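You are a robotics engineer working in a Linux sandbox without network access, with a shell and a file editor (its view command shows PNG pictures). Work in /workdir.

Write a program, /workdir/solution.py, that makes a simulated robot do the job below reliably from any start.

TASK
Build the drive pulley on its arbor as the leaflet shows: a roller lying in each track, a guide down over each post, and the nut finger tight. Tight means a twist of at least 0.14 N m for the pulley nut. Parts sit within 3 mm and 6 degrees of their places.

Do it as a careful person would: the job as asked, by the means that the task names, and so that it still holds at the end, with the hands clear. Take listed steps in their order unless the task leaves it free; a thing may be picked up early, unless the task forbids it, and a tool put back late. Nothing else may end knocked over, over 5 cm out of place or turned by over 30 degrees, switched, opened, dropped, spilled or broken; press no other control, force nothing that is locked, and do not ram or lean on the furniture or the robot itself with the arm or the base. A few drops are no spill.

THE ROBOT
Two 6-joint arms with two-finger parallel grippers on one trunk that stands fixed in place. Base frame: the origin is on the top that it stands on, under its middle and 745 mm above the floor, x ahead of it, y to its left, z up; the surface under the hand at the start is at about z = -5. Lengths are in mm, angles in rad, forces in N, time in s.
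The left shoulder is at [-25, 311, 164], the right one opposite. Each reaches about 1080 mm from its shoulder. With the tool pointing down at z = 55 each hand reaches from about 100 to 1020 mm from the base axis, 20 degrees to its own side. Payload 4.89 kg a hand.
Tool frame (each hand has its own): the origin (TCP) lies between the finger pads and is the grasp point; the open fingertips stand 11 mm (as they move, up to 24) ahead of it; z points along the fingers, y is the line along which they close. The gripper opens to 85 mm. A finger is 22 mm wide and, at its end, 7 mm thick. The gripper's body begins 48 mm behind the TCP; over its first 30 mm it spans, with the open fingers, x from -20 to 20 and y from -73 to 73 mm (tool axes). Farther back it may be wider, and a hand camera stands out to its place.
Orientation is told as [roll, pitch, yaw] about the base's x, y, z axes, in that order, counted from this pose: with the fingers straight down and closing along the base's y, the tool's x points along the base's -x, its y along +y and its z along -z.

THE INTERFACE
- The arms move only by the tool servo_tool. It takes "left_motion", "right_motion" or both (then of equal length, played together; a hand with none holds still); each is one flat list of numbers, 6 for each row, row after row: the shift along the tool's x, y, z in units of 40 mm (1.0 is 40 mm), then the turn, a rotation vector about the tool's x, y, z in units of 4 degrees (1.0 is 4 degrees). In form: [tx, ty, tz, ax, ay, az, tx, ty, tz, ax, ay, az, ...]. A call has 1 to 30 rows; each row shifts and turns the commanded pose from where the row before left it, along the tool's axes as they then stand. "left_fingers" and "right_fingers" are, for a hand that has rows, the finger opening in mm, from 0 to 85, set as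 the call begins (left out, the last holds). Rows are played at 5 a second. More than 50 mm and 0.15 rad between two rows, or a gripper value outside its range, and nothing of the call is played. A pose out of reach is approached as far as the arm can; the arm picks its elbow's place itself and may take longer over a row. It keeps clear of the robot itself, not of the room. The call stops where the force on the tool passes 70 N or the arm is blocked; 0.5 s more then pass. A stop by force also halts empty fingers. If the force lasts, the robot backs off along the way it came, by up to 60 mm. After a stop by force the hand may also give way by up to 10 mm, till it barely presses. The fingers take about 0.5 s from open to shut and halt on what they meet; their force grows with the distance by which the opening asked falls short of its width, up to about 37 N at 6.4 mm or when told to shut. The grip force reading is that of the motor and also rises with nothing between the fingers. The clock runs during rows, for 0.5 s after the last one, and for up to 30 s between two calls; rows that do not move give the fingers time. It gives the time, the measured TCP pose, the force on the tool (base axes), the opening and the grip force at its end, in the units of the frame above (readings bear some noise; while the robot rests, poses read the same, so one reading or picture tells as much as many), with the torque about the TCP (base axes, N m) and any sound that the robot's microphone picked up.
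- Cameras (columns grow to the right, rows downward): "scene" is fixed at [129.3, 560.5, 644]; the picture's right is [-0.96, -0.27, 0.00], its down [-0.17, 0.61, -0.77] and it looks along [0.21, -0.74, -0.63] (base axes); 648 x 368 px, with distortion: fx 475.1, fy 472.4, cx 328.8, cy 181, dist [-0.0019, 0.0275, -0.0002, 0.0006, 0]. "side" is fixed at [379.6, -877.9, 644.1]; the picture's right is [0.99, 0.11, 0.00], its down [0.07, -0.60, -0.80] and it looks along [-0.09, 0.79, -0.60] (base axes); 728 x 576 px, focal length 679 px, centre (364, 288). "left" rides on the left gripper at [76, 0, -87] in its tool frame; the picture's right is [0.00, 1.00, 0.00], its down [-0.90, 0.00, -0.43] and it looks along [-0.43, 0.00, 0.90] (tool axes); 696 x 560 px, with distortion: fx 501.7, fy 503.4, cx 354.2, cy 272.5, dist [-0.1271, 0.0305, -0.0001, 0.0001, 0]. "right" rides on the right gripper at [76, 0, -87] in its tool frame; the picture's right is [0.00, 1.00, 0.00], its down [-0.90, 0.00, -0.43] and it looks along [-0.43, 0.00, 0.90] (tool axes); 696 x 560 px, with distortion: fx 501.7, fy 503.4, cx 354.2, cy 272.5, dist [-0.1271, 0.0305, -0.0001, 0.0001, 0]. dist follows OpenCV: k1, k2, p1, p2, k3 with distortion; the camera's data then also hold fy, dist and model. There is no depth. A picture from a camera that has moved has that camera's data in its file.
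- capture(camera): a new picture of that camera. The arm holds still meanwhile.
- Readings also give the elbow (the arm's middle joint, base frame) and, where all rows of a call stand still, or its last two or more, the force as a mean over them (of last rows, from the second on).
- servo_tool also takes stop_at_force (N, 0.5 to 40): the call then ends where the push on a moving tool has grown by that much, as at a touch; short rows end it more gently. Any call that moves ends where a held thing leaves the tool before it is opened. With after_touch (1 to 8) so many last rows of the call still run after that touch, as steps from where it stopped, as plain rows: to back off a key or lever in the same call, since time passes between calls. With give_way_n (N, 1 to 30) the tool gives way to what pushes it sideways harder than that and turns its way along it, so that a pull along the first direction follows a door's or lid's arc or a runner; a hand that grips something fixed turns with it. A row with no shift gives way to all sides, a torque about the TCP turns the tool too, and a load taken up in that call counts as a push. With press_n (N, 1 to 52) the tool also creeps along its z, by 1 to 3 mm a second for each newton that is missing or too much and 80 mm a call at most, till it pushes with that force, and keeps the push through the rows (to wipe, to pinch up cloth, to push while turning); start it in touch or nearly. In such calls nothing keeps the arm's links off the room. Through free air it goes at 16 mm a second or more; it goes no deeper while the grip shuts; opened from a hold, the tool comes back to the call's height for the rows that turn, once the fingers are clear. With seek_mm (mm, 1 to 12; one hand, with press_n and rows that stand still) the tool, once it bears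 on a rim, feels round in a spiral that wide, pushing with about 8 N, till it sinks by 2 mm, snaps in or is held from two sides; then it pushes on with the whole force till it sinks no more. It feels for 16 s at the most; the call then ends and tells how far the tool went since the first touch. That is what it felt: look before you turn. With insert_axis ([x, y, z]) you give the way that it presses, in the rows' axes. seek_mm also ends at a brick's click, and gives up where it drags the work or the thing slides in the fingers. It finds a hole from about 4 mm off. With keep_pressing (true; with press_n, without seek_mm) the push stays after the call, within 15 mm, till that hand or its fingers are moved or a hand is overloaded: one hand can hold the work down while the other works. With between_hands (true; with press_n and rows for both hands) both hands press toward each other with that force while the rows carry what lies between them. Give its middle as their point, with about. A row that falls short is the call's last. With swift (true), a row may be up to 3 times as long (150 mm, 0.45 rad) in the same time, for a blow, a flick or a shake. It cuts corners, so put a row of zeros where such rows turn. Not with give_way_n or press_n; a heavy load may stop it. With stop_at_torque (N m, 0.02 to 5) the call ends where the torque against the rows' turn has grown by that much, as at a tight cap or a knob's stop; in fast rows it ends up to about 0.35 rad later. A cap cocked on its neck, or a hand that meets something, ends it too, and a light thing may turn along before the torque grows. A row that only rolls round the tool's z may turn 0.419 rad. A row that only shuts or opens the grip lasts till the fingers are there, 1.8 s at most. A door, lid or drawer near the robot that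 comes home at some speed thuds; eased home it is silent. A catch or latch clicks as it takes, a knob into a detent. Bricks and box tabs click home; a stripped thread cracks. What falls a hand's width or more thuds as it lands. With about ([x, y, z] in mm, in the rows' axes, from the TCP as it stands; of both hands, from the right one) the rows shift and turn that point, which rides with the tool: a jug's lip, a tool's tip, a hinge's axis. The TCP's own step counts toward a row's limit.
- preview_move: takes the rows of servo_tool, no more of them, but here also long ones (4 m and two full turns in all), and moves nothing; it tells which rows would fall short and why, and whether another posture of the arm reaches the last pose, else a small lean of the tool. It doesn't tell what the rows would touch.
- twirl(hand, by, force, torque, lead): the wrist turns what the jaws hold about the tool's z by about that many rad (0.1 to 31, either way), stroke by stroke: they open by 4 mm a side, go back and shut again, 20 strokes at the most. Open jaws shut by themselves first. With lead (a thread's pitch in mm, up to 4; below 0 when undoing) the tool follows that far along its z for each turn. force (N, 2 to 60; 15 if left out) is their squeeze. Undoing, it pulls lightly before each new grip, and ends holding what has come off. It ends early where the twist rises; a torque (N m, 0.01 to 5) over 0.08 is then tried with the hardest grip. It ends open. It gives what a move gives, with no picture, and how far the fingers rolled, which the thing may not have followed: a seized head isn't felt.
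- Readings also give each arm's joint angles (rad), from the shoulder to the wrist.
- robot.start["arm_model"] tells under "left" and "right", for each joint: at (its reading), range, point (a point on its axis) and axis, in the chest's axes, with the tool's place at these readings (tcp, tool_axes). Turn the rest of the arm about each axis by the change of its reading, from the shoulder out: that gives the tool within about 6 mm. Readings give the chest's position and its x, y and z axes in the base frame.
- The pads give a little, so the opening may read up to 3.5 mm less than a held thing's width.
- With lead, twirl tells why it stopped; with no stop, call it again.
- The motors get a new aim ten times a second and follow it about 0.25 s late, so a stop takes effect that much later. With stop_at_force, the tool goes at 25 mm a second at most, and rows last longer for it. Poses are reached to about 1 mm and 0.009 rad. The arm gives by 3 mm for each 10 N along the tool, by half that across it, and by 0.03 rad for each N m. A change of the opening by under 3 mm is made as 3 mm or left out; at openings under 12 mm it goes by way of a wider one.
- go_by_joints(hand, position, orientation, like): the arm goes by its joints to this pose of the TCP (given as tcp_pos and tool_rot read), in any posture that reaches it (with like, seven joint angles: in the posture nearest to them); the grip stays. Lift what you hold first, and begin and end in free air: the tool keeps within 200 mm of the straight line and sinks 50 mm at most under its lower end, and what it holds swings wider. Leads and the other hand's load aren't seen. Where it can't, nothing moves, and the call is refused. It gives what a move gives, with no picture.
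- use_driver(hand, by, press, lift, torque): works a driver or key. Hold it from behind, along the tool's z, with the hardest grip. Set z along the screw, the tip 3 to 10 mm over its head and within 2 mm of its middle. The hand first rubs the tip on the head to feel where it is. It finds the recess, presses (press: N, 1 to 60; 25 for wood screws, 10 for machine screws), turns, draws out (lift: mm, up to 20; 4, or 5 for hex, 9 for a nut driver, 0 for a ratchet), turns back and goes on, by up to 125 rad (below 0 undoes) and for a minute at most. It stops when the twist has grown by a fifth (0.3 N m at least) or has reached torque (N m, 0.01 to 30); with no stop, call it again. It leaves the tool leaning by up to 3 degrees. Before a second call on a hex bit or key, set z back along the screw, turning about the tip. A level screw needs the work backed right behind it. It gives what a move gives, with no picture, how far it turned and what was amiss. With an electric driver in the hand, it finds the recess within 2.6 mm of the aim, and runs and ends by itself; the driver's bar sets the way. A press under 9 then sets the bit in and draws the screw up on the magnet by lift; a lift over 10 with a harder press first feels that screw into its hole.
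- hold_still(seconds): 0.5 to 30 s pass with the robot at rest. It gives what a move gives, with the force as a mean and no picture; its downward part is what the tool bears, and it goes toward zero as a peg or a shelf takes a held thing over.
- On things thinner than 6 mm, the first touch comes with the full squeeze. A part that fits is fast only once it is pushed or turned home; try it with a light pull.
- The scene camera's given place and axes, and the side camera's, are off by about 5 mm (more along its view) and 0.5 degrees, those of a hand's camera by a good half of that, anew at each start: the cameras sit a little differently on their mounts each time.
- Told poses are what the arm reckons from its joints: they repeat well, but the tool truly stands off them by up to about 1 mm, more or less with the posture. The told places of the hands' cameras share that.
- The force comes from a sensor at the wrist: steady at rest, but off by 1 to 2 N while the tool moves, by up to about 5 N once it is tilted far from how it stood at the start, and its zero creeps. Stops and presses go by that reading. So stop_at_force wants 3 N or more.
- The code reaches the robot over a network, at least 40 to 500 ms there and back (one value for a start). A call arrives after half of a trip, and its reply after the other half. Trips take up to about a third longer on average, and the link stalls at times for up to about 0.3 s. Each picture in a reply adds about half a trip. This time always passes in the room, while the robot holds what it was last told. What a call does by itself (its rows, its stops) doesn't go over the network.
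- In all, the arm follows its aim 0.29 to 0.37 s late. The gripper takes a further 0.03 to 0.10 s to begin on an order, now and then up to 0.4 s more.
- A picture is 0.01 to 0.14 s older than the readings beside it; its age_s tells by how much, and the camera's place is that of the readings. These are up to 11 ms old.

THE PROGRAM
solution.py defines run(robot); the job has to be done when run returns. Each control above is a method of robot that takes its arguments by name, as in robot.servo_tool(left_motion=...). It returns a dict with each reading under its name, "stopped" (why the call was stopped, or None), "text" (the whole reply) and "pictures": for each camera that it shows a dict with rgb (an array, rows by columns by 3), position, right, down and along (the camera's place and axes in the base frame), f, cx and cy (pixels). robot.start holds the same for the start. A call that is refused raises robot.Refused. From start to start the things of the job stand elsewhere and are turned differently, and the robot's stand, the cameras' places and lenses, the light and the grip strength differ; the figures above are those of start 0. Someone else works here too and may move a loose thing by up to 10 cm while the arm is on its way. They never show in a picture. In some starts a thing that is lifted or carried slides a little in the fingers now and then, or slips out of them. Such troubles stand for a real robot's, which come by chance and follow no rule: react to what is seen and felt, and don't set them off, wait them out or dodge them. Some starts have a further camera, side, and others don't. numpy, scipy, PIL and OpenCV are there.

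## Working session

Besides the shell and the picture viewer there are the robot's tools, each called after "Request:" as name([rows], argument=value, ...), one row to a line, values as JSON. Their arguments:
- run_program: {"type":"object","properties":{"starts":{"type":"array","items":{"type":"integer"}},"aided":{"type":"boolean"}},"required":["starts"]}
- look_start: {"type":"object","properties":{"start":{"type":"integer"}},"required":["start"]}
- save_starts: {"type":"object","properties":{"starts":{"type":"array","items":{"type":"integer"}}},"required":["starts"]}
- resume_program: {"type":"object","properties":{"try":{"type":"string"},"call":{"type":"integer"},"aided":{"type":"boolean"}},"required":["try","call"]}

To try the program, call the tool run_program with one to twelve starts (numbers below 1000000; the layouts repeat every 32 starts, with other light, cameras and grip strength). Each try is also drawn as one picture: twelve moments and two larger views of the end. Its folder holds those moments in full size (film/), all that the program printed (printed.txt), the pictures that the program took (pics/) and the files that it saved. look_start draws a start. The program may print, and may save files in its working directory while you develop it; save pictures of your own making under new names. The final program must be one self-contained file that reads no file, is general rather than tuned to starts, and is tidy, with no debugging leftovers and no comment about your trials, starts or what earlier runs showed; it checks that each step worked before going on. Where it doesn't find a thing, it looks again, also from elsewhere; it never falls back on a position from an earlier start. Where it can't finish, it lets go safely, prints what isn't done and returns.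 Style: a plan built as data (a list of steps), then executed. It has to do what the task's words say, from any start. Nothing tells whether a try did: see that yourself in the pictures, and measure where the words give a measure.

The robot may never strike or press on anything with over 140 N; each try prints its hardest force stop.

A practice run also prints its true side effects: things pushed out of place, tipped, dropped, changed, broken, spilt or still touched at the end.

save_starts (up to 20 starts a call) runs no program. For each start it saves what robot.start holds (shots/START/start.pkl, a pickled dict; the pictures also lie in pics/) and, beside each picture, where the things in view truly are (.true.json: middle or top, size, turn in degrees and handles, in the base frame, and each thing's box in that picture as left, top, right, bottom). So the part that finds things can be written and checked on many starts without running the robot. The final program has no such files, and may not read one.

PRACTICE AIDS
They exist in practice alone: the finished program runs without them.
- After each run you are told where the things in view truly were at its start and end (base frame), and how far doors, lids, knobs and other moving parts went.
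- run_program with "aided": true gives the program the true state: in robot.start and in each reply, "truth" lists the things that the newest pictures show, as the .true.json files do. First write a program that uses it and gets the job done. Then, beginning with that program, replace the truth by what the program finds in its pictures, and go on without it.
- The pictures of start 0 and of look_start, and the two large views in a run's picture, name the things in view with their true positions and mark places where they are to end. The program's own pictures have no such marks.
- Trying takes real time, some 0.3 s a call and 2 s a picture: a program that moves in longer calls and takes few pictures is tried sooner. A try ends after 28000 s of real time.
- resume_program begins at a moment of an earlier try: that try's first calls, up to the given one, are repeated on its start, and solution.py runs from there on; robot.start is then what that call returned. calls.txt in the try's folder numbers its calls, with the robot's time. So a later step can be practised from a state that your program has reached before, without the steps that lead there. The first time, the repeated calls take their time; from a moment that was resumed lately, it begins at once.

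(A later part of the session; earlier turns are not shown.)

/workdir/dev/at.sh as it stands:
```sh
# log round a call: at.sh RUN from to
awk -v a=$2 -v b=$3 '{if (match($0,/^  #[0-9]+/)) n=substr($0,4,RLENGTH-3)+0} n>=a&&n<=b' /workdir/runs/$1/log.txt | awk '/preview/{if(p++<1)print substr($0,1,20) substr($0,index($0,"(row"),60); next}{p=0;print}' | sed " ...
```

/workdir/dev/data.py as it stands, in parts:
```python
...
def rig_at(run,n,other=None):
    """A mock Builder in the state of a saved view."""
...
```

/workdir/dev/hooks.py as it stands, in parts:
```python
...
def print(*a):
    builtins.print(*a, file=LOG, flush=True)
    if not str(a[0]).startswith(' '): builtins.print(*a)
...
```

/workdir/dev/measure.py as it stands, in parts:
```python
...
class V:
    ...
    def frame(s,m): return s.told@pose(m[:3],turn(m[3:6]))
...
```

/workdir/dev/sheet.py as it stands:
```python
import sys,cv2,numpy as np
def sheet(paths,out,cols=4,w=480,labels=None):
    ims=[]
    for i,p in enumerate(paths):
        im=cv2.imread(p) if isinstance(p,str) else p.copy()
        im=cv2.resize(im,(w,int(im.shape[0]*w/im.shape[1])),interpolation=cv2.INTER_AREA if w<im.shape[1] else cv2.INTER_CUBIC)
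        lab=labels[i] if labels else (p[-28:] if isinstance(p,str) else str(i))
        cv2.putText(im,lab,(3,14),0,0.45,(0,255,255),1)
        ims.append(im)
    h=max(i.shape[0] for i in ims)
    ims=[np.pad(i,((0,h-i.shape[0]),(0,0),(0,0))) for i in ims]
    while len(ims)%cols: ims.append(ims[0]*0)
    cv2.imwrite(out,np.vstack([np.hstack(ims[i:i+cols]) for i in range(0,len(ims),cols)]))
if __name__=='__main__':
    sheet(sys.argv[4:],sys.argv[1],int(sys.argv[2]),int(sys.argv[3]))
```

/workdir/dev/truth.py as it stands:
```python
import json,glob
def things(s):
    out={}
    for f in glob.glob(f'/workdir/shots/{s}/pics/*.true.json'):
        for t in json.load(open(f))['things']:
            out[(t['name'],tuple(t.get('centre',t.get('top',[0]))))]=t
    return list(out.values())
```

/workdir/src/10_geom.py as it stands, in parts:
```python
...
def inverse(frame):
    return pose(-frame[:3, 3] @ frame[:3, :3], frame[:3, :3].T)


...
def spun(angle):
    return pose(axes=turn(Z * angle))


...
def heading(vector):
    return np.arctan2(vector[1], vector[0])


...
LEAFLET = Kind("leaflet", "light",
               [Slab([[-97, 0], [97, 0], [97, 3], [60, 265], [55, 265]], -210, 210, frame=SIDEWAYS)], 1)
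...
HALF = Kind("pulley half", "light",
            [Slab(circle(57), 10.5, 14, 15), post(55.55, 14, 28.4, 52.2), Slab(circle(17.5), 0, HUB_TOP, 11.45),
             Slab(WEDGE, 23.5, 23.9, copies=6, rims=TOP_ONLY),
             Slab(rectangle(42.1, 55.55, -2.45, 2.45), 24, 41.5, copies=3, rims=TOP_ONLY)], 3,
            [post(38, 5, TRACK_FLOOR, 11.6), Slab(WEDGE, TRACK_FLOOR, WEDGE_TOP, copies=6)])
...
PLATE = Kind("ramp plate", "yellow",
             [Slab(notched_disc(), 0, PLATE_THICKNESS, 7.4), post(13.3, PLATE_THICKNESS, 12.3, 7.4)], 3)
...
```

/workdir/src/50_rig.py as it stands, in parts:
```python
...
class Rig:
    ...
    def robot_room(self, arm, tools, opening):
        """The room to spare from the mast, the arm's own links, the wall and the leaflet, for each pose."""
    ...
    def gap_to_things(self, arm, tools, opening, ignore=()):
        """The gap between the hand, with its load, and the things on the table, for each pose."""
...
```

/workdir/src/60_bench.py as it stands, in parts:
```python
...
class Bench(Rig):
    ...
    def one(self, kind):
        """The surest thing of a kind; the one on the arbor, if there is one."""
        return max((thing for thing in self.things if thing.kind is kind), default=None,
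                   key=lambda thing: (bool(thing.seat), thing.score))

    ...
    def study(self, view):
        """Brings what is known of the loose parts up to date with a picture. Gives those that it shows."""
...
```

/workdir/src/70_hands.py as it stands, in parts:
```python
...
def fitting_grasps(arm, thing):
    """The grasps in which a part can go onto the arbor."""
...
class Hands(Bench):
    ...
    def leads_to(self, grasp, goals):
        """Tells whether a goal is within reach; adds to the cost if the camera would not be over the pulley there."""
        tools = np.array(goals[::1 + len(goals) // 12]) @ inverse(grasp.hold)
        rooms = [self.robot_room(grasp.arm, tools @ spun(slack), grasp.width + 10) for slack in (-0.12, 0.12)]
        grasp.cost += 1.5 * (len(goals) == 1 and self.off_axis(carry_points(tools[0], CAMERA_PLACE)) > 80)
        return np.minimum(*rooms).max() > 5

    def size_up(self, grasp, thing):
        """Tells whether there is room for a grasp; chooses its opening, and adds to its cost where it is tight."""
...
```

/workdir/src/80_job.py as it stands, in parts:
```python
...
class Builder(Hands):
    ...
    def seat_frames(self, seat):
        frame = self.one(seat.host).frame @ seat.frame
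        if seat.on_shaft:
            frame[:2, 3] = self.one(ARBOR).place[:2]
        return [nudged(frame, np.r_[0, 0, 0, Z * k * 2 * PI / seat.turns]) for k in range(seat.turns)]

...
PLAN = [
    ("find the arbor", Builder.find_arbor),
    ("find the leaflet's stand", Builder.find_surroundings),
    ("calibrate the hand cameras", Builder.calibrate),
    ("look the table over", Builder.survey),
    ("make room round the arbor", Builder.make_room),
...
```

```bash
cd /workdir; cat src/45_find.py src/40_fit.py; cat dev/vw.py dev/vk.py dev/gr.py dev/data.py
```

```text
# ---------------------------------------------------------------- recognising things

LEAST_MATCH, FAIR_MATCH, GOOD_MATCH = 0.33, 0.45, 0.68
BOARDS, RINGS = (ARBOR, RING_BOARD, ROLLER_BOARD), (SPACER, WASHER)


def level_for(view, place, detail):
    """How often the picture is to be halved for a pixel to span about `detail` millimetres."""
    return max(0, round(np.log2(view.scale(place) * detail)))


@dataclass
class Evidence:
    """What a picture shows of a thing that is supposed to be there."""
    edges: float = 0.0           # how well its edges show on the whole
    all_round: float = 0.0       # the same, judged mostly by its worst sides
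    standing_out: float = 0.0    # by its colour
    in_sight: float = 0.0


def evidence(thing, view, hiders):
    kind, relief = thing.kind, view.relief(hiders)
    points, tangents = outline(thing, view, relief)
    free, covered = view.open & (relief < thing.top), view.silhouette([thing])
    around = cv2.dilate(np.uint8(covered), None, iterations=int(2 + 3 * view.scale(thing.place))) > covered
    if len(points) < 12 or not (covered & free).any() or not (around & free).any():
        return Evidence()
    pixels, normals = drawn(thing.frame, view, points, tangents)
    agreement = view.edge_agreement(pixels[None], normals, level_for(view, thing.place, 0.35 + kind.radius / 250))[0]
    sectors = heading((pixels - view.project(thing.place)).T) // (PI / 4)
    by_sector = np.sort([agreement[sectors == sector].mean() for sector in np.unique(sectors)])
    colour = view.colours[kind.colour]
    return Evidence(agreement.mean(), np.average(by_sector, weights=[3, 4, 3, 2, 1, 1, 1, 1, 1][:len(by_sector)]),
                    colour[covered & free].mean() - 0.7 * colour[around & free].mean(),
                    min(len(points) / len(outline(thing, view)[0]), len(by_sector) / 8))


def match(thing, view, hiders):
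    """How surely a picture shows a thing that was not known to be there, from 0 to 1."""
    seen = evidence(thing, view, hiders)
    doubt = ramp(seen.in_sight, 0.2, 0.8) if thing.kind.radius > 50 else ramp(seen.in_sight, 0.4, 0.9)
    return float(seen.all_round * ramp(seen.standing_out, -0.1, 0.6) * doubt)


def resting_frames(kind, place, step):
    """The ways in which a thing can rest on a level at a place, `step` millimetres apart at its rim."""
    frames = []
    for topple in (0 * Z, *kind.topples):
        folds = kind.folds if not topple.any() else 1 + (topple is ON_SIDE and kind.folds != 1)
        count = int(np.ceil(2 * PI * kind.radius / folds / step)) if folds else 1
        lift = -(kind.hull @ turn(topple)[2]).min()
        frames += [pose(place + Z * lift, turn(Z * 2 * PI * k / count / max(folds, 1)) @ turn(topple))
                   for k in range(count)]
    return frames


def search(kind, frames, span, view, hiders):
    """The best match of a kind in a picture, within `span` millimetres of one of the frames, or None."""
    place = frames[0][:3, 3]
    level = level_for(view, place, 0.45 + kind.radius / 45)
    step = 1.3 * 2 ** level / view.scale(place)
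    steps = np.arange(-span, span + step, step)
    shifts = grid(steps, steps, [0])
    guesses = []
    for frame in frames:
        points, tangents = rough_edges(kind, tuple(np.rint(12 * unit(local_points(frame, view.eye)))))
        pixels, normals = drawn(frame, view, points, tangents)
        slopes = view.project(carry_points(frame, points) + np.array([[X], [Y]])) - pixels
        agreement = view.edge_agreement(pixels + np.tensordot(shifts[:, :2], slopes, 1), normals, level).mean(1)
        guesses.append(Thing(kind, shifted(frame, shifts[agreement.argmax()]), agreement.max()))
    guesses.sort(key=lambda guess: -guess.score)
    tried, found = [], []
    near = [thing for thing in hiders if length(thing.place - place) < thing.kind.radius + kind.radius + span + 10]
    for guess in guesses:
        if len(tried) == 4 or guess.score < max(0.3, 0.78 * guesses[0].score):
            break
        if any(np.linalg.norm((guess.frame - frame)[:3, :3]) * kind.radius < 5 * step for frame in tried):
            continue
        tried.append(guess.frame)
        thing = fit(guess, [view], MAYBE_LEANING if kind.topples else ROUGHLY_LEVEL, 2 * step, near)
        thing.score = match(thing, view, near)
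        found.append(thing)
    return max(found, key=lambda thing: thing.score, default=None)


def spots(view, colour, size, height, allowed):
    """The places on a level where the picture shows a patch of a colour, of about that radius."""
    radius = size * view.scale(view.on_level(view.centre, height))
    shrink = max(1, int(radius / 4))
    patches = cv2.resize(np.float32(view.colours[colour] * allowed), None, None, 1 / shrink, 1 / shrink, cv2.INTER_AREA)
    patches, radius = blurred(patches, 0.5 * radius / shrink), radius / shrink
    around = np.sort([ndimage.shift(patches, way, order=0) for way in circle(2 * radius, 12)], axis=0)
    standing_out = patches - around[5:9].mean(0)
    peaks = (standing_out == ndimage.maximum_filter(standing_out, int(1.8 * radius))) & (standing_out > 0.25)
    rows, columns = np.nonzero(peaks)
    order = np.argsort(-standing_out[peaks])[:16]
    pixels = (np.c_[columns, rows][order] + 0.5) * shrink - 0.5
    return view.on_level(pixels, height) if len(pixels) else []


def recognise(kinds, view, level, hiders, within=True):
    """The things of these kinds that a picture shows on a level or on a board there, the surest first."""
    allowed = view.open & within & (view.relief(hiders) < level + 13)
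    found = []
    for kind in kinds:
        size = 0.9 * np.sqrt(np.prod(np.sort(np.ptp(kind.hull, axis=0))[1:])) / 2
        for spot in spots(view, kind.colour, size, level + 13, allowed):
            sight = np.linspace(spot, view.eye, 40)
            if any(thing.distance(sight).min() < 5 for thing in hiders if thing.kind is LEAFLET):
                continue
            support = level
            if any(thing.distance(spot - 9 * Z) < 0 for thing in hiders if thing.kind in BOARDS):
                support += RAIL_TOP - 3 if kind in RINGS else BOARD
            frames = resting_frames(kind, np.r_[spot[:2], support], 2.6 + kind.radius / 25)
            found.append(search(kind, frames, 3 + 0.6 * kind.radius, view, hiders))
    kept, taken = [], ~(view.open & within)
    for thing in sorted(filter(None, found), key=lambda thing: -thing.score * thing.kind.radius ** 0.4):
        covered = view.silhouette([thing]) & view.open
        if thing.score > LEAST_MATCH and taken[covered].mean() < 0.3:
            kept.append(thing)
            taken |= covered
    return kept


def locate(thing, views, hiders, table):
    """A thing as several pictures show it together; the first alone left its height and its tilt in doubt."""
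    ray, fits = views[0].eye - thing.place, []
    for rise in (0, 7, -7, 14, -14, 21):
        found = Thing(thing.kind, shifted(thing.frame, ray * rise / ray[2]))
        for freedoms, reach in (UPRIGHT, 4), (ANYHOW, 2 + thing.kind.radius / 20), (ANYHOW, 1):
            found = fit(found, views, freedoms, reach, hiders)
        seen = evidence(found, views[-1], hiders)
        found.score = (seen.edges + seen.all_round) / 2 * ramp(seen.in_sight, 0.2, 0.5) * ramp(found.foot - table, -7, -3)
        fits.append(found)
        if found.score > GOOD_MATCH:
            break
    return max(fits, key=lambda found: found.score)


def find_leaflet(views, arbor):
    """The leaflet, which stands somewhere behind the arbor, by its border against the mat, or None."""
    foot, slope = np.linspace([-97, -200, 0], [-97, 200, 0], 16), np.linspace([-92, 0, 9], [-10, 0, 152], 8)
    border = np.vstack([foot, slope + 210 * Y, slope - 210 * Y])
    outward = 11 * np.repeat([-X, -X, Y, -Y], 8, axis=0)
    frames = np.array([arbor.frame @ pose(place, axes) for axes in map(turn, np.arange(-0.6, 0.61, 0.04)[:, None] * Z)
                       for place in grid(np.arange(200, 440, 12), np.arange(-264, 270, 12), [0])])
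    scores = np.zeros(len(frames))
    for view, (point, way) in itertools.product(views, zip(border, outward)):
        pixels = view.project(np.array([frames[:, :3] @ np.r_[point + side * way, 1] for side in (1, -1)]))
        outside, inside = view.at(view.colours["mat"], pixels)
        scores += (outside - inside) * view.at(view.open, pixels).all(0)
    if scores.max() < 12:
        return None
    mean = frames[scores > 0.93 * scores.max()].mean(0)
    return fit(Thing(LEAFLET, pose(mean[:3, 3]) @ spun(heading(mean[:3, 0]))), views, ON_LEVEL, 10)


# ---------------------------------------------------------------- fitting shapes to pictures

def visible_edges(kind, eye, spacing):
    """Points and tangents on those edges of a kind that it doesn't hide itself, and that aren't seen end-on."""
    points, tangents = map(np.vstack, zip(*[part.edges(eye, spacing) for part in (*kind.slabs, *kind.wires)]))
    towards = unit(eye - points)
    rays = points[:, None] + towards[:, None] * np.geomspace(0.7, 1.5 * kind.radius, 20)[:, None]
    shown = (kind.distance(rays).min(1) > -0.2 - kind.radius / 400) & (abs(np.sum(towards * tangents, 1)) < 0.93)
    return points[shown], tangents[shown]


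@cache
def rough_edges(kind, direction):
    return visible_edges(kind, 350 * unit(np.array(direction)), kind.radius / 18 + 1)


def outline(thing, view, relief=None):
    """Points and tangents, in the thing's frame, on its edges; with a relief, only those that nothing covers."""
    spacing = max(1.6 / view.scale(thing.place), thing.kind.radius / 28)
    points, tangents = visible_edges(thing.kind, local_points(thing.frame, view.eye), spacing)
    if relief is None:
        return points, tangents
    placed = carry_points(thing.frame, points)
    shown = view.shows(placed) & (view.at(relief, view.project(placed)) < placed[:, 2] + 1.5)
    return points[shown], tangents[shown]


def drawn(frame, view, points, tangents):
    """An outline's pixels and their normals."""
    pixels, ahead = view.project(carry_points(frame, np.array([points, points + 0.2 * tangents])))
    return pixels, unit(ahead - pixels)[:, ::-1] * [1, -1]


def nearest_edges(view, pixels, normals, reach):
    """How far along each normal the likeliest edge lies, and how far it can be trusted."""
    steps = np.arange(-np.ceil(reach) - 1, reach + 1.6, 0.5)
    lines = pixels[:, None] + normals[:, None] * steps[:, None]
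    profile = np.mean([cv2.remap(view.smooth, np.float32(lines + aside * normals[:, None, ::-1] * [1, -1]), None,
                                 cv2.INTER_CUBIC, borderMode=cv2.BORDER_REPLICATE) for aside in (-1, 0, 1)], axis=0)
    slope = length(profile[:, 2:] - profile[:, :-2]) / np.sqrt(profile.mean((1, 2)) + 10)[:, None]
    before, here, after, steps = slope[:, :-2], slope[:, 1:-1], slope[:, 2:], steps[2:-2]
    merit = np.sqrt(here) * ((here > before) & (here >= after)) * np.exp(-(steps / reach) ** 2)
    best = np.arange(len(pixels)), merit.argmax(1)
    bend = np.minimum(before[best] - 2 * here[best] + after[best], -1e-6)
    offsets = steps[best[1]] + np.clip(0.25 * (before[best] - after[best]) / bend, -0.5, 0.5)
    return offsets, (merit[best] > 0) * np.clip(here[best] - 0.25, 0, 1)


def fit(thing, views, freedoms, reach=2.0, hiders=(), arm=None):
    """The thing, moved till its edges lie on those in the pictures.

    Each row of `freedoms` is a twist by which the thing may well be off, and edges are sought within `reach`
    millimetres. With `arm`, the mount of that arm's camera is fitted as well."""
    reliefs = [view.relief(hiders) for view in views]
    spreads = MOUNT_SPREAD if arm else np.zeros((0, 6))
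    start = arm.mount if arm else None
    amounts = np.zeros(len(freedoms) + len(spreads))
    found = Thing(thing.kind, thing.frame)
    for count, share in enumerate((1, 1, 0.7, 0.5, 0.3, 0.2, 0, 0)):
        if count in (0, 3):
            outlines = [outline(found, view, relief) for view, relief in zip(views, reliefs)]
        matrix, wanted = np.eye(len(amounts)), -amounts
        for view, (points, tangents) in zip(views, outlines):
            if len(points) < 8:
                continue
            pixels, normals = drawn(found.frame, view, points, tangents)
            span = max(1.6, share * reach * view.scale(found.place))
            offsets, trust = nearest_edges(view, pixels, normals, span)
            moved = [view.project(carry_points(nudged(found.frame, 0.01 * twist), points)) for twist in freedoms]
            moved += [view.project(carry_points(found.frame, points), arm.mount + 0.01 * spread)
                      if view.arm is arm else pixels for spread in spreads]
            slopes = np.sum((moved - pixels) * normals, -1) / 0.01
            weights = trust / (1 + (2.5 * offsets / span) ** 2) ** 2 / span ** 2
            matrix += slopes * weights @ slopes.T
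            wanted += slopes * weights @ offsets
        amounts = amounts + np.linalg.solve(matrix, wanted)
        found.frame = nudged(thing.frame, amounts[:len(freedoms)] @ freedoms)
        if arm:
            arm.mount = start + amounts[len(freedoms):] @ spreads
    return found


MOUNT_SPREAD = np.diag([3, 3, 6, 0.01, 0.01, 0.01])
ANYHOW = np.diag([10, 10, 10, 0.3, 0.3, 0.3])
ON_LEVEL, UPRIGHT = ANYHOW[[0, 1, 5]], ANYHOW[[0, 1, 2, 5]]
ROUGHLY_LEVEL, MAYBE_LEANING = UPRIGHT * [1, 1, 0.15, 1, 1, 1], ANYHOW * [1, 1, 0.15, 0.1, 0.1, 1]
from data import *
# vw.py run radius px n n n ... : crops round the arbor (or TCP with radius<0), with the program's belief drawn in
r=sys.argv[1]; R=float(sys.argv[2]); px=int(sys.argv[3]); ims=[]; L=[]
for n in sys.argv[4:]:
    rr=r
    if ':' in n: rr,n=n.split(':'); rr=r.split('_')[0]+'_start'+rr
    v=load_view('/workdir/runs/%s/v%03d.pkl'%(rr,int(n)))
    th=[Thing(KINDS[k],F,0,f) for k,F,f in v.d['things']]
    if v.d['load']: th.append(Thing(KINDS[v.d['load'][0]],v.tool@v.d['load'][1]))
    c=th[0].place+60*Z if R>0 else carry_points(v.tool,Z*(75 if v.d['tag']=='reach_for' else 25))
    th=[t for t in th if t.kind is not LEAFLET and v.shows(t.place+Z*5) or length(t.place-c)<100]
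    ims.append(overlay(v,th,1.5,crop=(c,abs(R),px) if R else None,hiders=th,labels=not R)); L.append(rr[4:]+' '+n+' '+v.d['tag'])
sheet(ims,'/tmp/a.png',min(len(ims),1500//px),px,L)
from data import *
# vk.py run kindword radius px n n ..: crops round the true place of the thing of that kind nearest the picture's middle, with what recognise finds
r=sys.argv[1]; word=sys.argv[2]; R=float(sys.argv[3]); px=int(sys.argv[4]); ims=[]; L=[]
for n in sys.argv[5:]:
    rr=r
    if ':' in n: rr,n=n.split(':'); rr=r.split('_')[0]+'_start'+rr
    v=load_view('/workdir/runs/%s/v%03d.pkl'%(rr,int(n)))
    th=[Thing(KINDS[k],F,0,f) for k,F,f in v.d['things']]
    if v.d['load']: th.append(Thing(KINDS[v.d['load'][0]],v.tool@v.d['load'][1]))
    aim=v.project(carry_points(v.tool,Z*(75 if v.d['tag']=='reach_for' else 25))) if v.d['tag'] in('reach_for','measure_hold') else v.centre
    ts=[t for t in v.d['truth'] or [] if word in t['name']] or [dict(centre=t.place,yaw=0,tilt=-1) for t in th if word in t.kind.name]
    t=min(ts,key=lambda t:length(v.project(np.array(t['centre']))-aim)); c=np.array(t['centre'])
    if v.d['tag'] in('fetch','survey','make_room'):
        th=[x for x in th if x.seat or x.kind not in SMALL_PARTS+(RAIL,)]; th=th+recognise(SMALL_PARTS,v,v.d['table'],th)
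    th=[x for x in th if x.kind is not LEAFLET and length(x.place-c)<R+x.kind.radius]
    ims.append(overlay(v,th,1.5,crop=(c,R,px),hiders=th)); L.append('%s %s %s y%d t%d'%(rr[9:],n,v.d['tag'][:5],t['yaw'],t['tilt']))
sheet(ims,'/tmp/a.png',min(len(ims),1500//px),px,L)
from data import *
# gr.py run:view[,view]:KIND ... : examine + plan grasps
for a in sys.argv[1:]:
    r,ns,k=a.split(':'); k=globals()[k]; ns=[int(n) for n in ns.split(',')]
    b,arm,v=rig_at(r,ns[0]); b.astray[k]=0; b.things=[t for t in b.things if t.score<2]
    seen=[t for t in b.study(v) if t.kind is k]
    if not seen: print(a,'not seen'); continue
    t=min(seen,key=lambda t:length(v.project(t.place)-v.centre))
    vs=[v]+[load_view('/workdir/runs/%s/v%03d.pkl'%(r,n)) for n in ns[1:]]
    ok=b.examine(t,vs); t0=time.time()
    g=list(itertools.islice(b.grasps(t,()),2))
    print(a,ok,t.place,t.frame[2,:3],'leaflet %.1f'%b.one(LEAFLET).distance(carry_points(t.frame,k.hull)).min(),'%.0fs'%(time.time()-t0),[(x.arm.name,round(float(x.cost),1),x.opening,x.fitting,x.hold[:3,3]) for x in g])
from mock import *
from sheet import sheet
import os,re
START=pickle.load(open('/workdir/shots/0/start.pkl','rb'))
KINDS={k.name:k for k in list(globals().values()) if isinstance(k,Kind)}
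def load_view(f,arms=None):
    d=pickle.load(open(f,'rb')); a=Arm(d['arm'],START) if arms is None else arms.setdefault(d['arm'],Arm(d['arm'],START))
    a.tool=d['tool']; a.opening=d['opening']; a.mount=d['mount'].copy()
    v=View({**d['picture'],'rgb':cv2.imdecode(d['png'],1)},a,d['bodies']); v.d=d; v.name=f[-22:]; return v
def load_run(r):
    arms={}; return [load_view(f,arms) for f in sorted(glob.glob(f'/workdir/runs/{r}/v*.pkl'))]
def bgr(v): return v.rgb[:,:,::-1].copy()
RUNS=['008_start0','008_start8']+['009_start%d'%k for k in (25,2,4,10,14,15,20,21,23,24,28,30)]
def from_truth(t):
    k=KINDS[t['name']]; c=np.array(t['centre']); y=np.radians(t['yaw']); lo,hi=t['foot_top_z']
    if k in(LEAFLET,RING_BOARD,ROLLER_BOARD): return Thing(k,pose([*c[:2],lo],turn(Z*(y+PI/2))))
    if k in(HALF,PLATE): return Thing(k,pose([*c[:2],lo],turn(Z*(y+PI/6))))
    if k is ROLLER and hi-lo>18.5: return Thing(k,pose(c,turn(Z*y)@turn(Y*PI/2)))
    if k is BUSH and t['tilt']>45: return Thing(k,pose(c,turn(Z*y)@turn(X*PI/2)))
    return Thing(k,pose(c,turn(Z*y)))
def run_truth(vs):
    out={}
    for v in vs:
        for t in v.d['truth'] or []: out[(t['name'],tuple(np.round(np.array(t['centre'][:2])/4)))]=t
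    return [from_truth(t) for t in out.values() if t['name'] in KINDS]
def overlay(v,things,scale=1,crop=None,hiders=(),labels=True,gamma=.75):
    im=(255*(bgr(v)/255.)**gamma).astype(np.uint8); im[~v.open]=im[~v.open]*0.7+np.array([40,0,0])
    lo=np.zeros(2,int)
    if crop is not None:
        c=v.project(crop[0]); r=crop[1]*v.scale(crop[0]); lo=np.rint(c-r).astype(int); n=int(2*r)
        im=cv2.warpAffine(im,np.float32([[1,0,-lo[0]],[0,1,-lo[1]]]),(n,n)); scale=crop[2]/n
    im=cv2.resize(im,None,fx=scale,fy=scale,interpolation=cv2.INTER_CUBIC)
    for t in things:
        P,_=outline(t,v,v.relief([h for h in hiders if h is not t]))
        for q in (v.project(carry_points(t.frame,P))-lo+.5)*scale-.5: cv2.circle(im,tuple(int(round(x)) for x in q),1 if scale>2.5 else 0,(255,0,255),-1)
        if labels and len(P): cv2.putText(im,t.kind.name.split()[-1 if t.kind not in(ROLLER,SPACER) else -2]+(' %.2f'%t.score if getattr(t,'score',0) else ''),tuple(int(x) for x in (v.project(t.place)-lo)*scale+12),0,.4,(0,255,255),1)
    return im
def load_old(n,R='005_start11'):
    d=pickle.load(open(f'/workdir/runs/{R}/{n}.pkl','rb')); return d
def rig_at(run,n,other=None):
    """A mock Builder in the state of a saved view."""
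    v=load_view('/workdir/runs/%s/v%03d.pkl'%(run,n)); m=Mock(0); b=Builder(m); d=v.d
    b.things=[Thing(KINDS[k],F,0.5,f or None) for k,F,f in d['things']]; b.table=d['table']; b.unseen_up_to=0
    ar=b.one(ARBOR); b.wall=ar.frame[:3,0],ar.frame[:3,0]@ar.place+WALL_BEHIND_ARBOR
    arm=[a for a in b.arms if a.name==d['arm']][0]; o=b.other(arm); b.active=arm; b.calibrated={a:0 for a in b.arms}
    def put(a,T,op):
        a.tool=a.aim=m.T[a.name]=T; a.opening=op; m.r[a.name+'_opening']=op
    put(arm,d['tool'],d['opening']); arm.mount=d['mount']
    ps=o.tools(np.array(PARKINGS)); put(o,ps[0] if other is None else ps[np.argmin(length(ps[:,:3,3]-other))],85.); b.parked.add(o)
    v.arm=arm
    return b,arm,v
```

```bash
cd /workdir; cat src/20_arm.py; cat dev/mock.py; cat dev/py; cat > dev/d1.py <<'E'
from data import *
b,arm,v=rig_at('027_start8',102)
t=[t for t in b.study(v) if t.kind is PLATE][0]
seat=[s[2] for s in PLAN if len(s)>2 and s[2].kind is PLATE][0]
goals=b.seat_frames(seat)
print(t.place, b.one(HALF).place, b.one(LEAFLET).place)
for arm in b.arms:
  for g in fitting_grasps(arm,t):
    tools=np.array(goals)@inverse(g.hold)
    tool=t.frame@g.frame
    print(arm.name, round(np.degrees(heading(tool[:3,0]))), b.leads_to(g,goals), b.size_up(g,t), 'goalroom',[b.robot_room(arm,tools@spun(s),36).round() for s in(-.12,.12)], 'room',b.robot_room(arm,tool[None],40).round(), b.gap_to_things(arm,tool[None],g.width,[t]).round(1))
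E
cd dev; ./py d1.py
```

```text
# ---------------------------------------------------------------- the arms

FINGERS_DOWN = np.diag([-1.0, 1.0, -1.0])
CAMERA_TILT = 0.444
CAMERA_PLACE = np.array([76.0, 0.0, -87.0])
CAMERA_AXIS = np.array([-np.sin(CAMERA_TILT), 0.0, np.cos(CAMERA_TILT)])
UPPER_ARM, FOREARM, SIDE_OFFSET, WRIST_LINK, TOOL_LENGTH = 425.0, 392.0, 134.0, 100.0, 242.0
WIDE_OPEN = 85.0
GIVE = 0.3    # mm for each newton
SLOP = np.repeat([0.7, 0.006], 3)


class Setback(Exception):
    """A step did not go as it should. The graver that is, the more of the step's attempts it uses up."""

    def __init__(self, reason, gravity=1):
        super().__init__(reason)
        self.gravity = gravity


def fingertip(opening):
    """How far the fingertips stand ahead of the TCP."""
    return np.interp(opening, [0, 20, 28, 38, 50, 70, 85], [24.1, 24.0, 23.6, 22.6, 20.8, 16.0, 10.7])


def grid(xs, ys, zs):
    return np.stack(np.meshgrid(xs, ys, zs), -1).reshape(-1, 3).astype(float)


def balls(centres, radius):
    return np.concatenate([centres, np.full(centres.shape[:-1] + (1,), float(radius))], -1)


def capsule(start, end, radius, count):
    return balls(np.moveaxis(np.linspace(start, end, count), 0, -2), radius)


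def hand_balls(opening):
    """The gripper as balls (x, y, z, radius) in the tool frame."""
    across = np.linspace(-11, 11, 7)
    finger = np.vstack([balls(grid(across, [0, 3.5, 7], [0]), 0),
                        balls(grid(across, [0, 7], [-3]), 0),
                        balls(grid(across[::2], [0, 7], [-8, -14, -21, -29, -37]), 0),
                        balls(grid([-5, 0, 5], [13.5], [-8, -14, -21, -29, -37]), 0),
                        capsule([-8, 11, -50], [-8, 24, -54], 11, 2), capsule([8, 11, -50], [8, 24, -54], 11, 2)])
    finger[:, :3] += [0, opening / 2, fingertip(opening)]
    finger = np.vstack([finger, capsule([0, opening / 2 + 20, fingertip(opening) - 64], [0, 56, -76], 18, 3)])
    return np.vstack([finger, finger * [1, -1, 1, 1], capsule([0, -18, -70], [0, 18, -70], 22, 3),
                      capsule([0, 0, -120], [0, 0, -180], 41, 3), capsule([82, 0, -101], [55, 0, -115], 20, 2),
                      capsule([-44, 0, -97], [-44, 0, -112], 21, 2)])


MAST = np.vstack([capsule([0, 0, 10], [0, 0, 50], 55, 3), capsule([-80, 0, 100], [55, 0, 92], 34, 6),
                  capsule([-15, 0, 120], [-160, 0, 740], 30, 20), capsule([-130, 0, 840], [-100, 0, 840], 80, 2)])


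def gap_between(these, those):
    """The least gap between two sets of balls, for each pose."""
    offsets = these[..., :, None, :3] - those[..., None, :, :3]
    return (length(offsets) - these[..., :, None, 3] - those[..., None, :, 3]).min((-1, -2))


class Arm:
    """One arm's state and kinematics. A posture is (swing, reach, height, pitch, lean, spin) of its wrist."""

    def __init__(self, name, start):
        self.name = name
        self.base = np.add(start["chest position"], start["arm_model"][name]["point"][0])
        self.mirror = np.array([1, -np.sign(self.base[1]), 1])
        self.mount = np.zeros(6)    # how its camera sits off its told place
        self.load = None            # the held Thing, with its frame in the tool's
        self.grasp = None           # how that was taken
        self.read(start)
        self.aim = self.tool        # the commanded pose

    def read(self, reply):
        axes = Rotation.from_euler("xyz", reply[self.name + "_tool_rot"]).as_matrix() @ FINGERS_DOWN
        self.tool = pose(reply[self.name + "_tcp_pos"], axes)
        self.opening = reply[self.name + "_opening"]
        self.force = np.array(reply[self.name + "_force"])
        self.torque = np.array(reply[self.name + "_ft_torque"])

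    def reckon_aim(self, intended):
        """The tool rests a little off the commanded pose, which is therefore not told by one reading."""
        offset = np.r_[(intended - self.tool)[:3, 3], turn_of(intended[:3, :3] @ self.tool[:3, :3].T)]
        self.aim = nudged(self.tool, 0.8 * np.clip(offset, -SLOP, SLOP))

    def reckon_aim_pressed(self):
        """After the robot has pressed downwards by itself, the commanded pose lies deeper by what the arm gives."""
        self.aim = shifted(self.tool, -GIVE * max(self.force[2], 0) * Z)

    @property
    def holds(self):
        """Whether it has a load, and that is still between the fingers."""
        return bool(self.load) and self.opening > self.grasp.width - 2.5

    @property
    def held(self):
        """Its load, where that is now."""
        return Thing(self.load.kind, self.tool @ self.load.frame)

    @staticmethod
    def _axes(swing, pitch):
        ahead = np.stack([np.cos(swing), np.sin(swing), 0 * swing], -1)
        link = ahead * np.cos(pitch)[..., None] - Z * np.sin(pitch)[..., None]
        return ahead, np.cross(Z, ahead), link

    def posture(self, tools):
        along, side = tools[..., :3, 2] * self.mirror, tools[..., :3, 0] * self.mirror
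        wrist = (tools[..., :3, 3] - self.base) * self.mirror - TOOL_LENGTH * along
        reach = np.sqrt(np.maximum(wrist[..., 0] ** 2 + wrist[..., 1] ** 2 - SIDE_OFFSET ** 2, 1))
        swing = wrapped(np.arctan2(wrist[..., 1], wrist[..., 0]) - np.arctan2(SIDE_OFFSET, reach))
        pitch = np.arctan2(-along[..., 0] * np.cos(swing) - along[..., 1] * np.sin(swing), -along[..., 2])
        _, inward, link = self._axes(swing, pitch)
        lean = np.arcsin(np.clip(-np.sum(along * inward, -1), -1, 1))
        spin = np.arctan2(np.sum(side * np.cross(link, along), -1), -np.sum(side * link, -1))
        return np.stack([swing, reach, wrist[..., 2], pitch, lean, spin], -1)

    def tools(self, postures):
        swing, reach, height, pitch, lean, spin = np.moveaxis(postures[..., None], -2, 0)
        ahead, inward, link = self._axes(swing[..., 0], pitch[..., 0])
        along = -np.cross(link, inward) * np.cos(lean) - inward * np.sin(lean)
        side = -link * np.cos(spin) + np.cross(link, along) * np.sin(spin)
        place = ahead * reach + inward * SIDE_OFFSET + Z * height + TOOL_LENGTH * along
        side, along = side * self.mirror, along * self.mirror
        result = np.tile(np.eye(4), postures.shape[:-1] + (1, 1))
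        result[..., :3, :] = np.stack([side, np.cross(along, side), along, place * self.mirror + self.base], -1)
        return result

    def leeway(self, tools):
        """How far each pose lies within the arm's range; angles count as arcs of 200 mm radius."""
        swing, reach, height, pitch, lean, spin = np.moveaxis(self.posture(tools), -1, 0)
        span = np.hypot(reach - WRIST_LINK * np.cos(pitch), height + WRIST_LINK * np.sin(pitch))
        return np.min([reach - 115, span - 155, UPPER_ARM + FOREARM - 5 - span,
                       200 * (2.93 - abs(swing)), 200 * (1.23 - abs(lean)), 200 * (2.98 - abs(spin))], axis=0)

    def link_balls(self, tools):
        """The links as balls, for each tool pose: those up to the elbow, the forearm, and the wrist."""
        swing, reach, height, pitch = np.moveaxis(self.posture(tools)[..., :4, None], -2, 0)
        ahead, inward, link = self._axes(swing[..., 0], pitch[..., 0])
        ahead, inward, link = ahead * self.mirror, inward * self.mirror, link * self.mirror
        wrist = self.base + ahead * reach + Z * height + inward * SIDE_OFFSET
        reach, height = reach - WRIST_LINK * np.cos(pitch), height + WRIST_LINK * np.sin(pitch)
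        span = np.hypot(reach, height)
        cosine = (UPPER_ARM ** 2 + span ** 2 - FOREARM ** 2) / (2 * UPPER_ARM * span)
        slope = np.arctan2(reach, height) - np.arccos(np.clip(cosine, -1, 1))
        base = self.base + 0 * ahead
        elbow = base + UPPER_ARM * (ahead * np.sin(slope) + Z * np.cos(slope))
        end, along = base + ahead * reach + Z * height, tools[..., :3, 2]
        upper = [capsule(base - 155 * Z, base - 125 * Z, 72, 2), capsule(base - 90 * Z, base + 25 * Z, 62, 4),
                 capsule(base + 50 * inward, base + 155 * inward, 62, 4),
                 capsule(base + 138 * inward, elbow + 138 * inward, 52, 10),
                 capsule(elbow + 20 * inward, elbow + 150 * inward, 60, 4)]
        lower = [capsule(end - 15 * inward, end + 125 * inward, 42, 4), capsule(wrist - 110 * link, wrist, 42, 3),
                 capsule(wrist - 25 * along, wrist + 35 * along, 42, 2)]
        return np.concatenate(upper, -2), capsule(elbow, end, 42, 10), np.concatenate(lower, -2)

    def all_balls(self, tool):
        hand = hand_balls(WIDE_OPEN)
        hand = np.vstack([hand[hand[:, 3] > 0], capsule([0, -48, 0], [0, 48, 0], 22, 3)])
        return np.vstack([*self.link_balls(tool), np.c_[carry_points(tool, hand[:, :3]), hand[:, 3]]])
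import pickle,glob,time,sys
sys.path.insert(0,'/workdir/dev')
for f in sorted(glob.glob('/workdir/src/*.py')): exec(compile(open(f).read(),f,'exec'))
from truth import things as true_things
np.set_printoptions(suppress=True,precision=2,linewidth=170)
class Mock:
    class Refused(Exception): pass
    def __init__(s,n):
        s.start=pickle.load(open(f'/workdir/shots/{n}/start.pkl','rb')); s.start['truth']=true_things(n); s.r={k:v for k,v in s.start.items() if k!='pictures'}
        s.T={h:Arm(h,s.start).tool for h in('left','right')}; s.rows=0
    def servo_tool(s,**kw):
        for h in s.T:
            for row in np.reshape(kw.get(h+'_motion',[]),(-1,6)):
                assert length(row[:3])*40<=50 and np.radians(length(row[3:])*4)<=0.15,row
                s.T[h]=s.T[h]@pose(row[:3]*40,turn(np.radians(row[3:]*4))); s.rows+=1
            s.r[h+'_tcp_pos']=list(s.T[h][:3,3]); s.r[h+'_tool_rot']=list(Rotation.from_matrix(s.T[h][:3,:3]@FINGERS_DOWN).as_euler('xyz'))
            if h+'_fingers' in kw: s.r[h+'_opening']=kw[h+'_fingers']
        return dict(s.r)
    def preview_move(s,**kw): return {}
    def capture(s,camera): return {'pictures':s.start['pictures']}
#!/bin/sh
cd /workdir/dev; PYTHONPATH=.:$PYTHONPATH python "$@" 2>&1 | cut -c1-220 | head -${N:-60}
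[236.41 283.85  -5.86] [244.93 -63.68  25.92] [529.07  29.54  -7.2 ]
right -161 True True goalroom [array([ 93., 112., -28.]), array([ 96., 106.,  20.])] room [74.] [5.7]
right -131 True True goalroom [array([107., 120.,  68.]), array([ 97., 118.,  20.])] room [74.] [5.7]
right -101 True True goalroom [array([111., 120., 112.]), array([117., 120., 106.])] room [74.] [5.7]
right -71 True True goalroom [array([103.,  76., 106.]), array([105., 120., 118.])] room [74.] [5.7]
right -41 True True goalroom [array([112., -28.,  93.]), array([106.,  20.,  96.])] room [64.] [5.7]
right -11 True True goalroom [array([120.,  68., 107.]), array([118.,  20.,  97.])] room [74.] [5.7]
right 19 True True goalroom [array([120., 112., 111.]), array([120., 106., 117.])] room [74.] [5.7]
right 49 True True goalroom [array([ 76., 106., 103.]), array([120., 118., 105.])] room [26.] [5.7]
right 79 True True goalroom [array([-28.,  93., 112.]), array([ 20.,  96., 106.])] room [14.] [5.7]
right 109 True True goalroom [array([ 68., 107., 120.]), array([ 20.,  97., 118.])] room [74.] [5.7]
right 139 True True goalroom [array([112., 111., 120.]), array([106., 117., 120.])] room [74.] [5.7]
right 169 True True goalroom [array([106., 103.,  76.]), array([118., 105., 120.])] room [74.] [5.7]
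left -161 True False goalroom [array([ 93.,  51., 111.]), array([ 96.,  99., 117.])] room [-28.] [5.7]
left -131 True False goalroom [array([107., -11., 103.]), array([ 97.,  -6., 105.])] room [-28.] [5.7]
left -101 True False goalroom [array([111.,  94., 112.]), array([117.,  46., 106.])] room [-28.] [5.7]
left -71 True False goalroom [array([103., 120., 106.]), array([105., 120., 118.])] room [-28.] [5.7]
left -41 True False goalroom [array([ 51., 111.,  93.]), array([ 99., 117.,  96.])] room [-28.] [5.7]
left -11 True False goalroom [array([-11., 103., 107.]), array([ -6., 105.,  97.])] room [-28.] [5.7]
left 19 True False goalroom [array([ 94., 112., 111.]), array([ 46., 106., 117.])] room [-28.] [5.7]
left 49 True False goalroom [array([120., 106., 103.]), array([120., 118., 105.])] room [-28.] [5.7]
left 79 True False goalroom [array([111.,  93.,  51.]), array([117.,  96.,  99.])] room [-28.] [5.7]
left 109 True False goalroom [array([103., 107., -11.]), array([105.,  97.,  -6.])] room [-28.] [5.7]
left 139 True False goalroom [array([112., 111.,  94.]), array([106., 117.,  46.])] room [-28.] [5.7]
left 169 True False goalroom [array([106., 103., 120.]), array([118., 105., 120.])] room [-28.] [5.7]
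```

```bash
cd /workdir; sh dev/at.sh 027_start8 0 62 220 | head -70; grep -c "right" runs/027_start8/log.txt
```

```text
  view 1 right find_arbor
  view 2 left find_arbor
  #3 right 2  [557.1, -347.3, 400.2] F [0.1, 0.2, -0.1] o 85.3  
  #4 left 4  [557.1, 70.8, 400.1] F [0.1, -0.3, -0.5] o 85.3  
  #6 right 13 {'right': 85.0} [346.2, -44.9, 353.5] F [0.2, 0.3, 0.5] o 85.3  
  view 3 right find_arbor
  #9 right 9 {'right': 85.0} [331.1, -279.9, 353.5] F [-0.1, 0.6, 0.3] o 85.3  
  view 4 right find_arbor
 > find_arbor
  #12 left 9  [420.3, 285.9, 351.8] F [0.6, -0.1, 0.2] o 85.3  
  #14 right 11 {'right': 85.0} [533.9, -70.6, 351.3] F [-0.6, 0.1, 0.4] o 85.3  
  view 5 right find_surroundings
  #17 left 23  [-93.6, 792.6, 352.2] F [-0.3, -0.4, 0.2] o 85.3  
  #19 right 11 {'right': 85.0} [340.3, 189.8, 351.6] F [0.4, 0.2, 0.8] o 85.3  
  view 6 right find_surroundings
 > find_surroundings
  #22 right 30  [322.7, -726.0, 351.5] F [0.5, -0.2, -0.2] o 85.3  
  #24 left 30 {'left': 85.0} [381.2, 224.8, 352.1] F [-0.3, -0.2, -0.4] o 85.3  
  #25 left 16 {'left': 85.0} [264.5, -35.8, 140.9] F [-0.4, -0.1, 0.5] o 85.3  
  view 7 left calibrate
  #28 left 11 {'left': 85.0} [246.4, -3.1, 129.5] F [0.1, -0.9, -0.8] o 85.3  
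  view 8 left calibrate
  #31 left 10 {'left': 85.0} [262.0, -91.0, 326.7] F [0.3, 0.3, 1.1] o 85.3  
  view 9 left calibrate
  #34 left 8 {'left': 85.0} [294.1, -101.3, 129.9] F [-0.7, 0.4, 2.0] o 85.3  
  view 10 left calibrate
  #37 left 13 {'left': 85.0} [228.9, -93.7, 140.8] F [0.2, -0.7, 0.9] o 85.3  
  view 11 left calibrate
  #40 left 15  [419.5, 286.4, 352.3] F [-0.4, -1.0, 0.0] o 85.3  
  #42 right 25 {'right': 85.0} [227.4, -34.1, 140.6] F [0.7, 0.4, -0.1] o 85.3  
  view 12 right calibrate
  #45 right 12 {'right': 85.0} [207.0, -113.0, 128.1] F [0.2, -0.1, 1.0] o 85.3  
  view 13 right calibrate
  #48 right 10 {'right': 85.0} [259.4, -35.7, 326.1] F [0.4, 0.4, -0.2] o 85.3  
  view 14 right calibrate
  #51 right 8 {'right': 85.0} [245.5, -1.5, 129.5] F [-0.6, 0.6, 0.1] o 85.3  
  view 15 right calibrate
  #54 right 14 {'right': 85.0} [263.3, -91.2, 140.4] F [-0.3, 0.2, 0.1] o 85.3  
  view 16 right calibrate
 > calibrate [245.04 -62.8   -7.38] {'left': array([-2.54,  1.27, -1.44,  0.18,  0.04, -0.15])} [array([0., 0., 0.])]
  #57 right 30  [329.1, -720.2, 351.0] F [0.3, 0.5, 0.0] o 85.3  
  #58 right 1  [323.3, -724.9, 352.6] F [0.7, -0.1, 0.1] o 85.3  
  #60 left 14 {'left': 85.0} [260.5, -89.5, 352.0] F [0.3, 1.1, 1.3] o 85.3  
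  view 17 left survey
37
```

```bash
cd /workdir; cat src/30_view.py | sed -n 1,137p; cd dev; python vw.py 027_start8 90 300 7 8 9 10 11 12 13 14 15 16
```

```text
# ---------------------------------------------------------------- pictures

def ramp(values, none, full):
    return np.clip((values - none) / (full - none), 0, 1)


def blurred(image, sigma):
    return cv2.GaussianBlur(image, (0, 0), sigma)


class View:
    """A picture of a hand camera."""

    def __init__(self, picture, arm, bodies):
        self.arm, self.tool, self.opening = arm, arm.tool, arm.opening
        self.rgb = np.asarray(picture["rgb"], np.uint8)
        self.size = np.array(self.rgb.shape[1::-1])
        axes = np.array([picture["right"], picture["down"], picture["along"]]).T
        self.told = pose(picture["position"], Rotation.from_matrix(axes).as_matrix())
        self.focal = np.array([picture["f"], picture.get("fy", picture["f"])])
        self.centre = np.array([picture["cx"], picture["cy"]])
        self.distortion = np.array(picture.get("dist", np.zeros(5)), float)
        self.smooth = blurred(self.rgb.astype(np.float32), 0.7)
        self.open = self._unhidden(bodies)
        self._fields = {}

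    def camera(self, mount=None):
        mount = self.arm.mount if mount is None else mount
        return self.told @ pose(mount[:3], turn(mount[3:]))

    @property
    def eye(self):
        return self.camera()[:3, 3]

    def project(self, points, mount=None):
        seen = local_points(self.camera(mount), points)
        flat = np.clip(seen[..., :2] / np.maximum(seen[..., 2:], 1), -4, 4)
        square = np.minimum(np.sum(flat ** 2, -1, keepdims=True), 2)
        k1, k2, p1, p2, k3 = self.distortion
        bent = (flat * (1 + square * (k1 + square * (k2 + square * k3)))
                + 2 * flat[..., :1] * flat[..., 1:] * [p1, p2] + (square + 2 * flat ** 2) * [p2, p1])
        return bent * self.focal + self.centre

    def on_level(self, pixels, height):
        """Where the rays through these pixels meet a level plane."""
        lens = np.array([[self.focal[0], 0, self.centre[0]], [0, self.focal[1], self.centre[1]], [0, 0, 1]])
        pixels = np.array(pixels, float)
        flat = cv2.undistortPoints(pixels.reshape(-1, 1, 2), lens, self.distortion).reshape(-1, 2)
        rays = np.c_[flat, np.ones(len(flat))] @ self.camera()[:3, :3].T
        points = self.eye + rays * (height - self.eye[2]) / np.minimum(rays[:, 2:], -0.05)
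        return points.reshape(pixels.shape[:-1] + (3,))

    def at(self, image, pixels):
        index = np.clip(np.rint(pixels).astype(int), 0, self.size - 1)
        return image[index[..., 1], index[..., 0]]

    def shows(self, points):
        return self.at(self.open, self.project(points))

    def scale(self, point):
        """Pixels for each millimetre at a point."""
        return self.focal[0] / length(point - self.eye)

    def relief(self, things):
        """For each pixel, how high the things reach that cover it."""
        relief = np.full(self.rgb.shape[:2], -np.inf, np.float32)
        pieces = [[carry_points(thing.frame, wall) for wall in slab.walls]
                  for thing in things for slab in thing.kind.slabs + thing.kind.filling]
        for walls in sorted(pieces, key=lambda walls: walls[0][..., 2].max()):
            top = float(walls[0][..., 2].max())
            walls = [np.rint(8 * self.project(wall)).astype(np.int32) for wall in walls]
            for face in (0, 1):
                cv2.fillPoly(relief, [wall[face] for wall in walls], top, shift=3)
            for low, high in walls:
                for panel in np.stack([low, high, np.roll(high, 1, 0), np.roll(low, 1, 0)], 1):
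                    cv2.fillConvexPoly(relief, panel, top, shift=3)
        return relief

    def silhouette(self, things):
        return np.isfinite(self.relief(things))

    @cached_property
    def colours(self):
        """How well each pixel goes with each colour. The fingers, being black and grey, give the white balance."""
        white = self.smooth[self._fingers([(8, 2.5, 9.5, -30, -8)])].mean(0) * [1, 1, 1.04]
        logs = np.log(blurred(self.smooth, 0.8) * np.float32(white.mean() / white) + 4)
        warm, blue = logs[..., 0] - logs[..., 1], logs[..., 2] - logs[..., 1]
        light = logs[..., 1] - np.median(logs[self.open, 1])
        mat = ramp(warm, -0.11, -0.21)
        grey = (1 - mat) * ramp(blue, -0.24, -0.13) * ramp(warm, 0.26, 0.13)
        return {"mat": mat, "grey": grey, "dark": grey * ramp(light, 0.5, -0.3), "light": grey * ramp(light, -0.9, -0.2),
                "white": grey * ramp(light, -0.5, 0.7), "red": ramp(warm + 0.65 * np.minimum(blue, 0), 0.27, 0.48),
                "orange": ramp(warm, 0.25, 0.38) * ramp(blue + 0.5 * warm, -0.05, -0.2),
                "yellow": ramp(blue, -0.13, -0.22) * ramp(warm, 0.45, 0.33) * ramp(warm, -0.08, 0.02)}

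    def edge_field(self, level):
        """Each pixel's edge as a doubled direction, of length 1 if it is clear, in the picture halved so often."""
        if level not in self._fields:
            tones = np.sqrt(self.smooth + 6)
            for _ in range(level):
                tones = cv2.pyrDown(tones)
            across, down = cv2.Scharr(tones, -1, 1, 0), cv2.Scharr(tones, -1, 0, 1)
            energy, shown = np.sum(across ** 2 + down ** 2, -1), self.open[::2 ** level, ::2 ** level]
            doubled = np.stack([np.sum(across ** 2 - down ** 2, -1), np.sum(2 * across * down, -1)], -1)
            faint = 10 * float(np.percentile(energy[shown], 35)) + 12
            self._fields[level] = doubled * (shown / (energy + faint))[..., None]
        return self._fields[level]

    def edge_agreement(self, pixels, normals, level):
        """How well the picture's edges go with each point of some outlines, from -1 to 1."""
        across, down = np.float32(normals).T
        seen = cv2.remap(self.edge_field(level), np.float32(pixels / 2 ** level), None, cv2.INTER_LINEAR)
        return seen[..., 0] * (across ** 2 - down ** 2) + seen[..., 1] * (2 * across * down)

    def _fingers(self, boxes):
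        """The pixels covered by boxes on both fingers: half width, from and to outwards, from and to the tip."""
        mask = np.zeros(self.rgb.shape[:2], np.uint8)
        for side, (half_width, inner, outer, back, front) in itertools.product((-1, 1), boxes):
            corners = grid([-half_width, half_width], side * (self.opening / 2 + np.array([inner, outer])),
                           fingertip(self.opening) + np.array([back, front]))
            cv2.fillConvexPoly(mask, cv2.convexHull(self.project(carry_points(self.tool, corners)).astype(np.int32)), 1)
        return mask > 0

    def _unhidden(self, bodies):
        """The pixels that neither the fingers nor the rest of the robot cover."""
        slack = np.array([1, -1, 1, 0, 1]) * (1.2 if self.arm.mount.any() else 6)
        fingers = self._fingers(np.array([(11, 0, 7, -40, 0), (11, 0, 14, -40, -7), (20, 0, 45, -65, -38)]) + slack)
        mask = np.pad(np.uint8(~fingers)[4:-4, 4:-4], 4)
        seen = local_points(self.camera(), bodies[:, :3])
        for ball in bodies[seen[:, 2] > bodies[:, 3] + 10]:
            towards = unit(ball[:3] - self.eye)
            across = unit(np.cross(towards, self.told[:3, 0]))
            rim = ball[:3] + circle(ball[3] * 1.08, 12) @ np.array([across, np.cross(towards, across)])
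            cv2.fillConvexPoly(mask, self.project(rim).astype(np.int32), 0)
        return mask.astype(bool)
```

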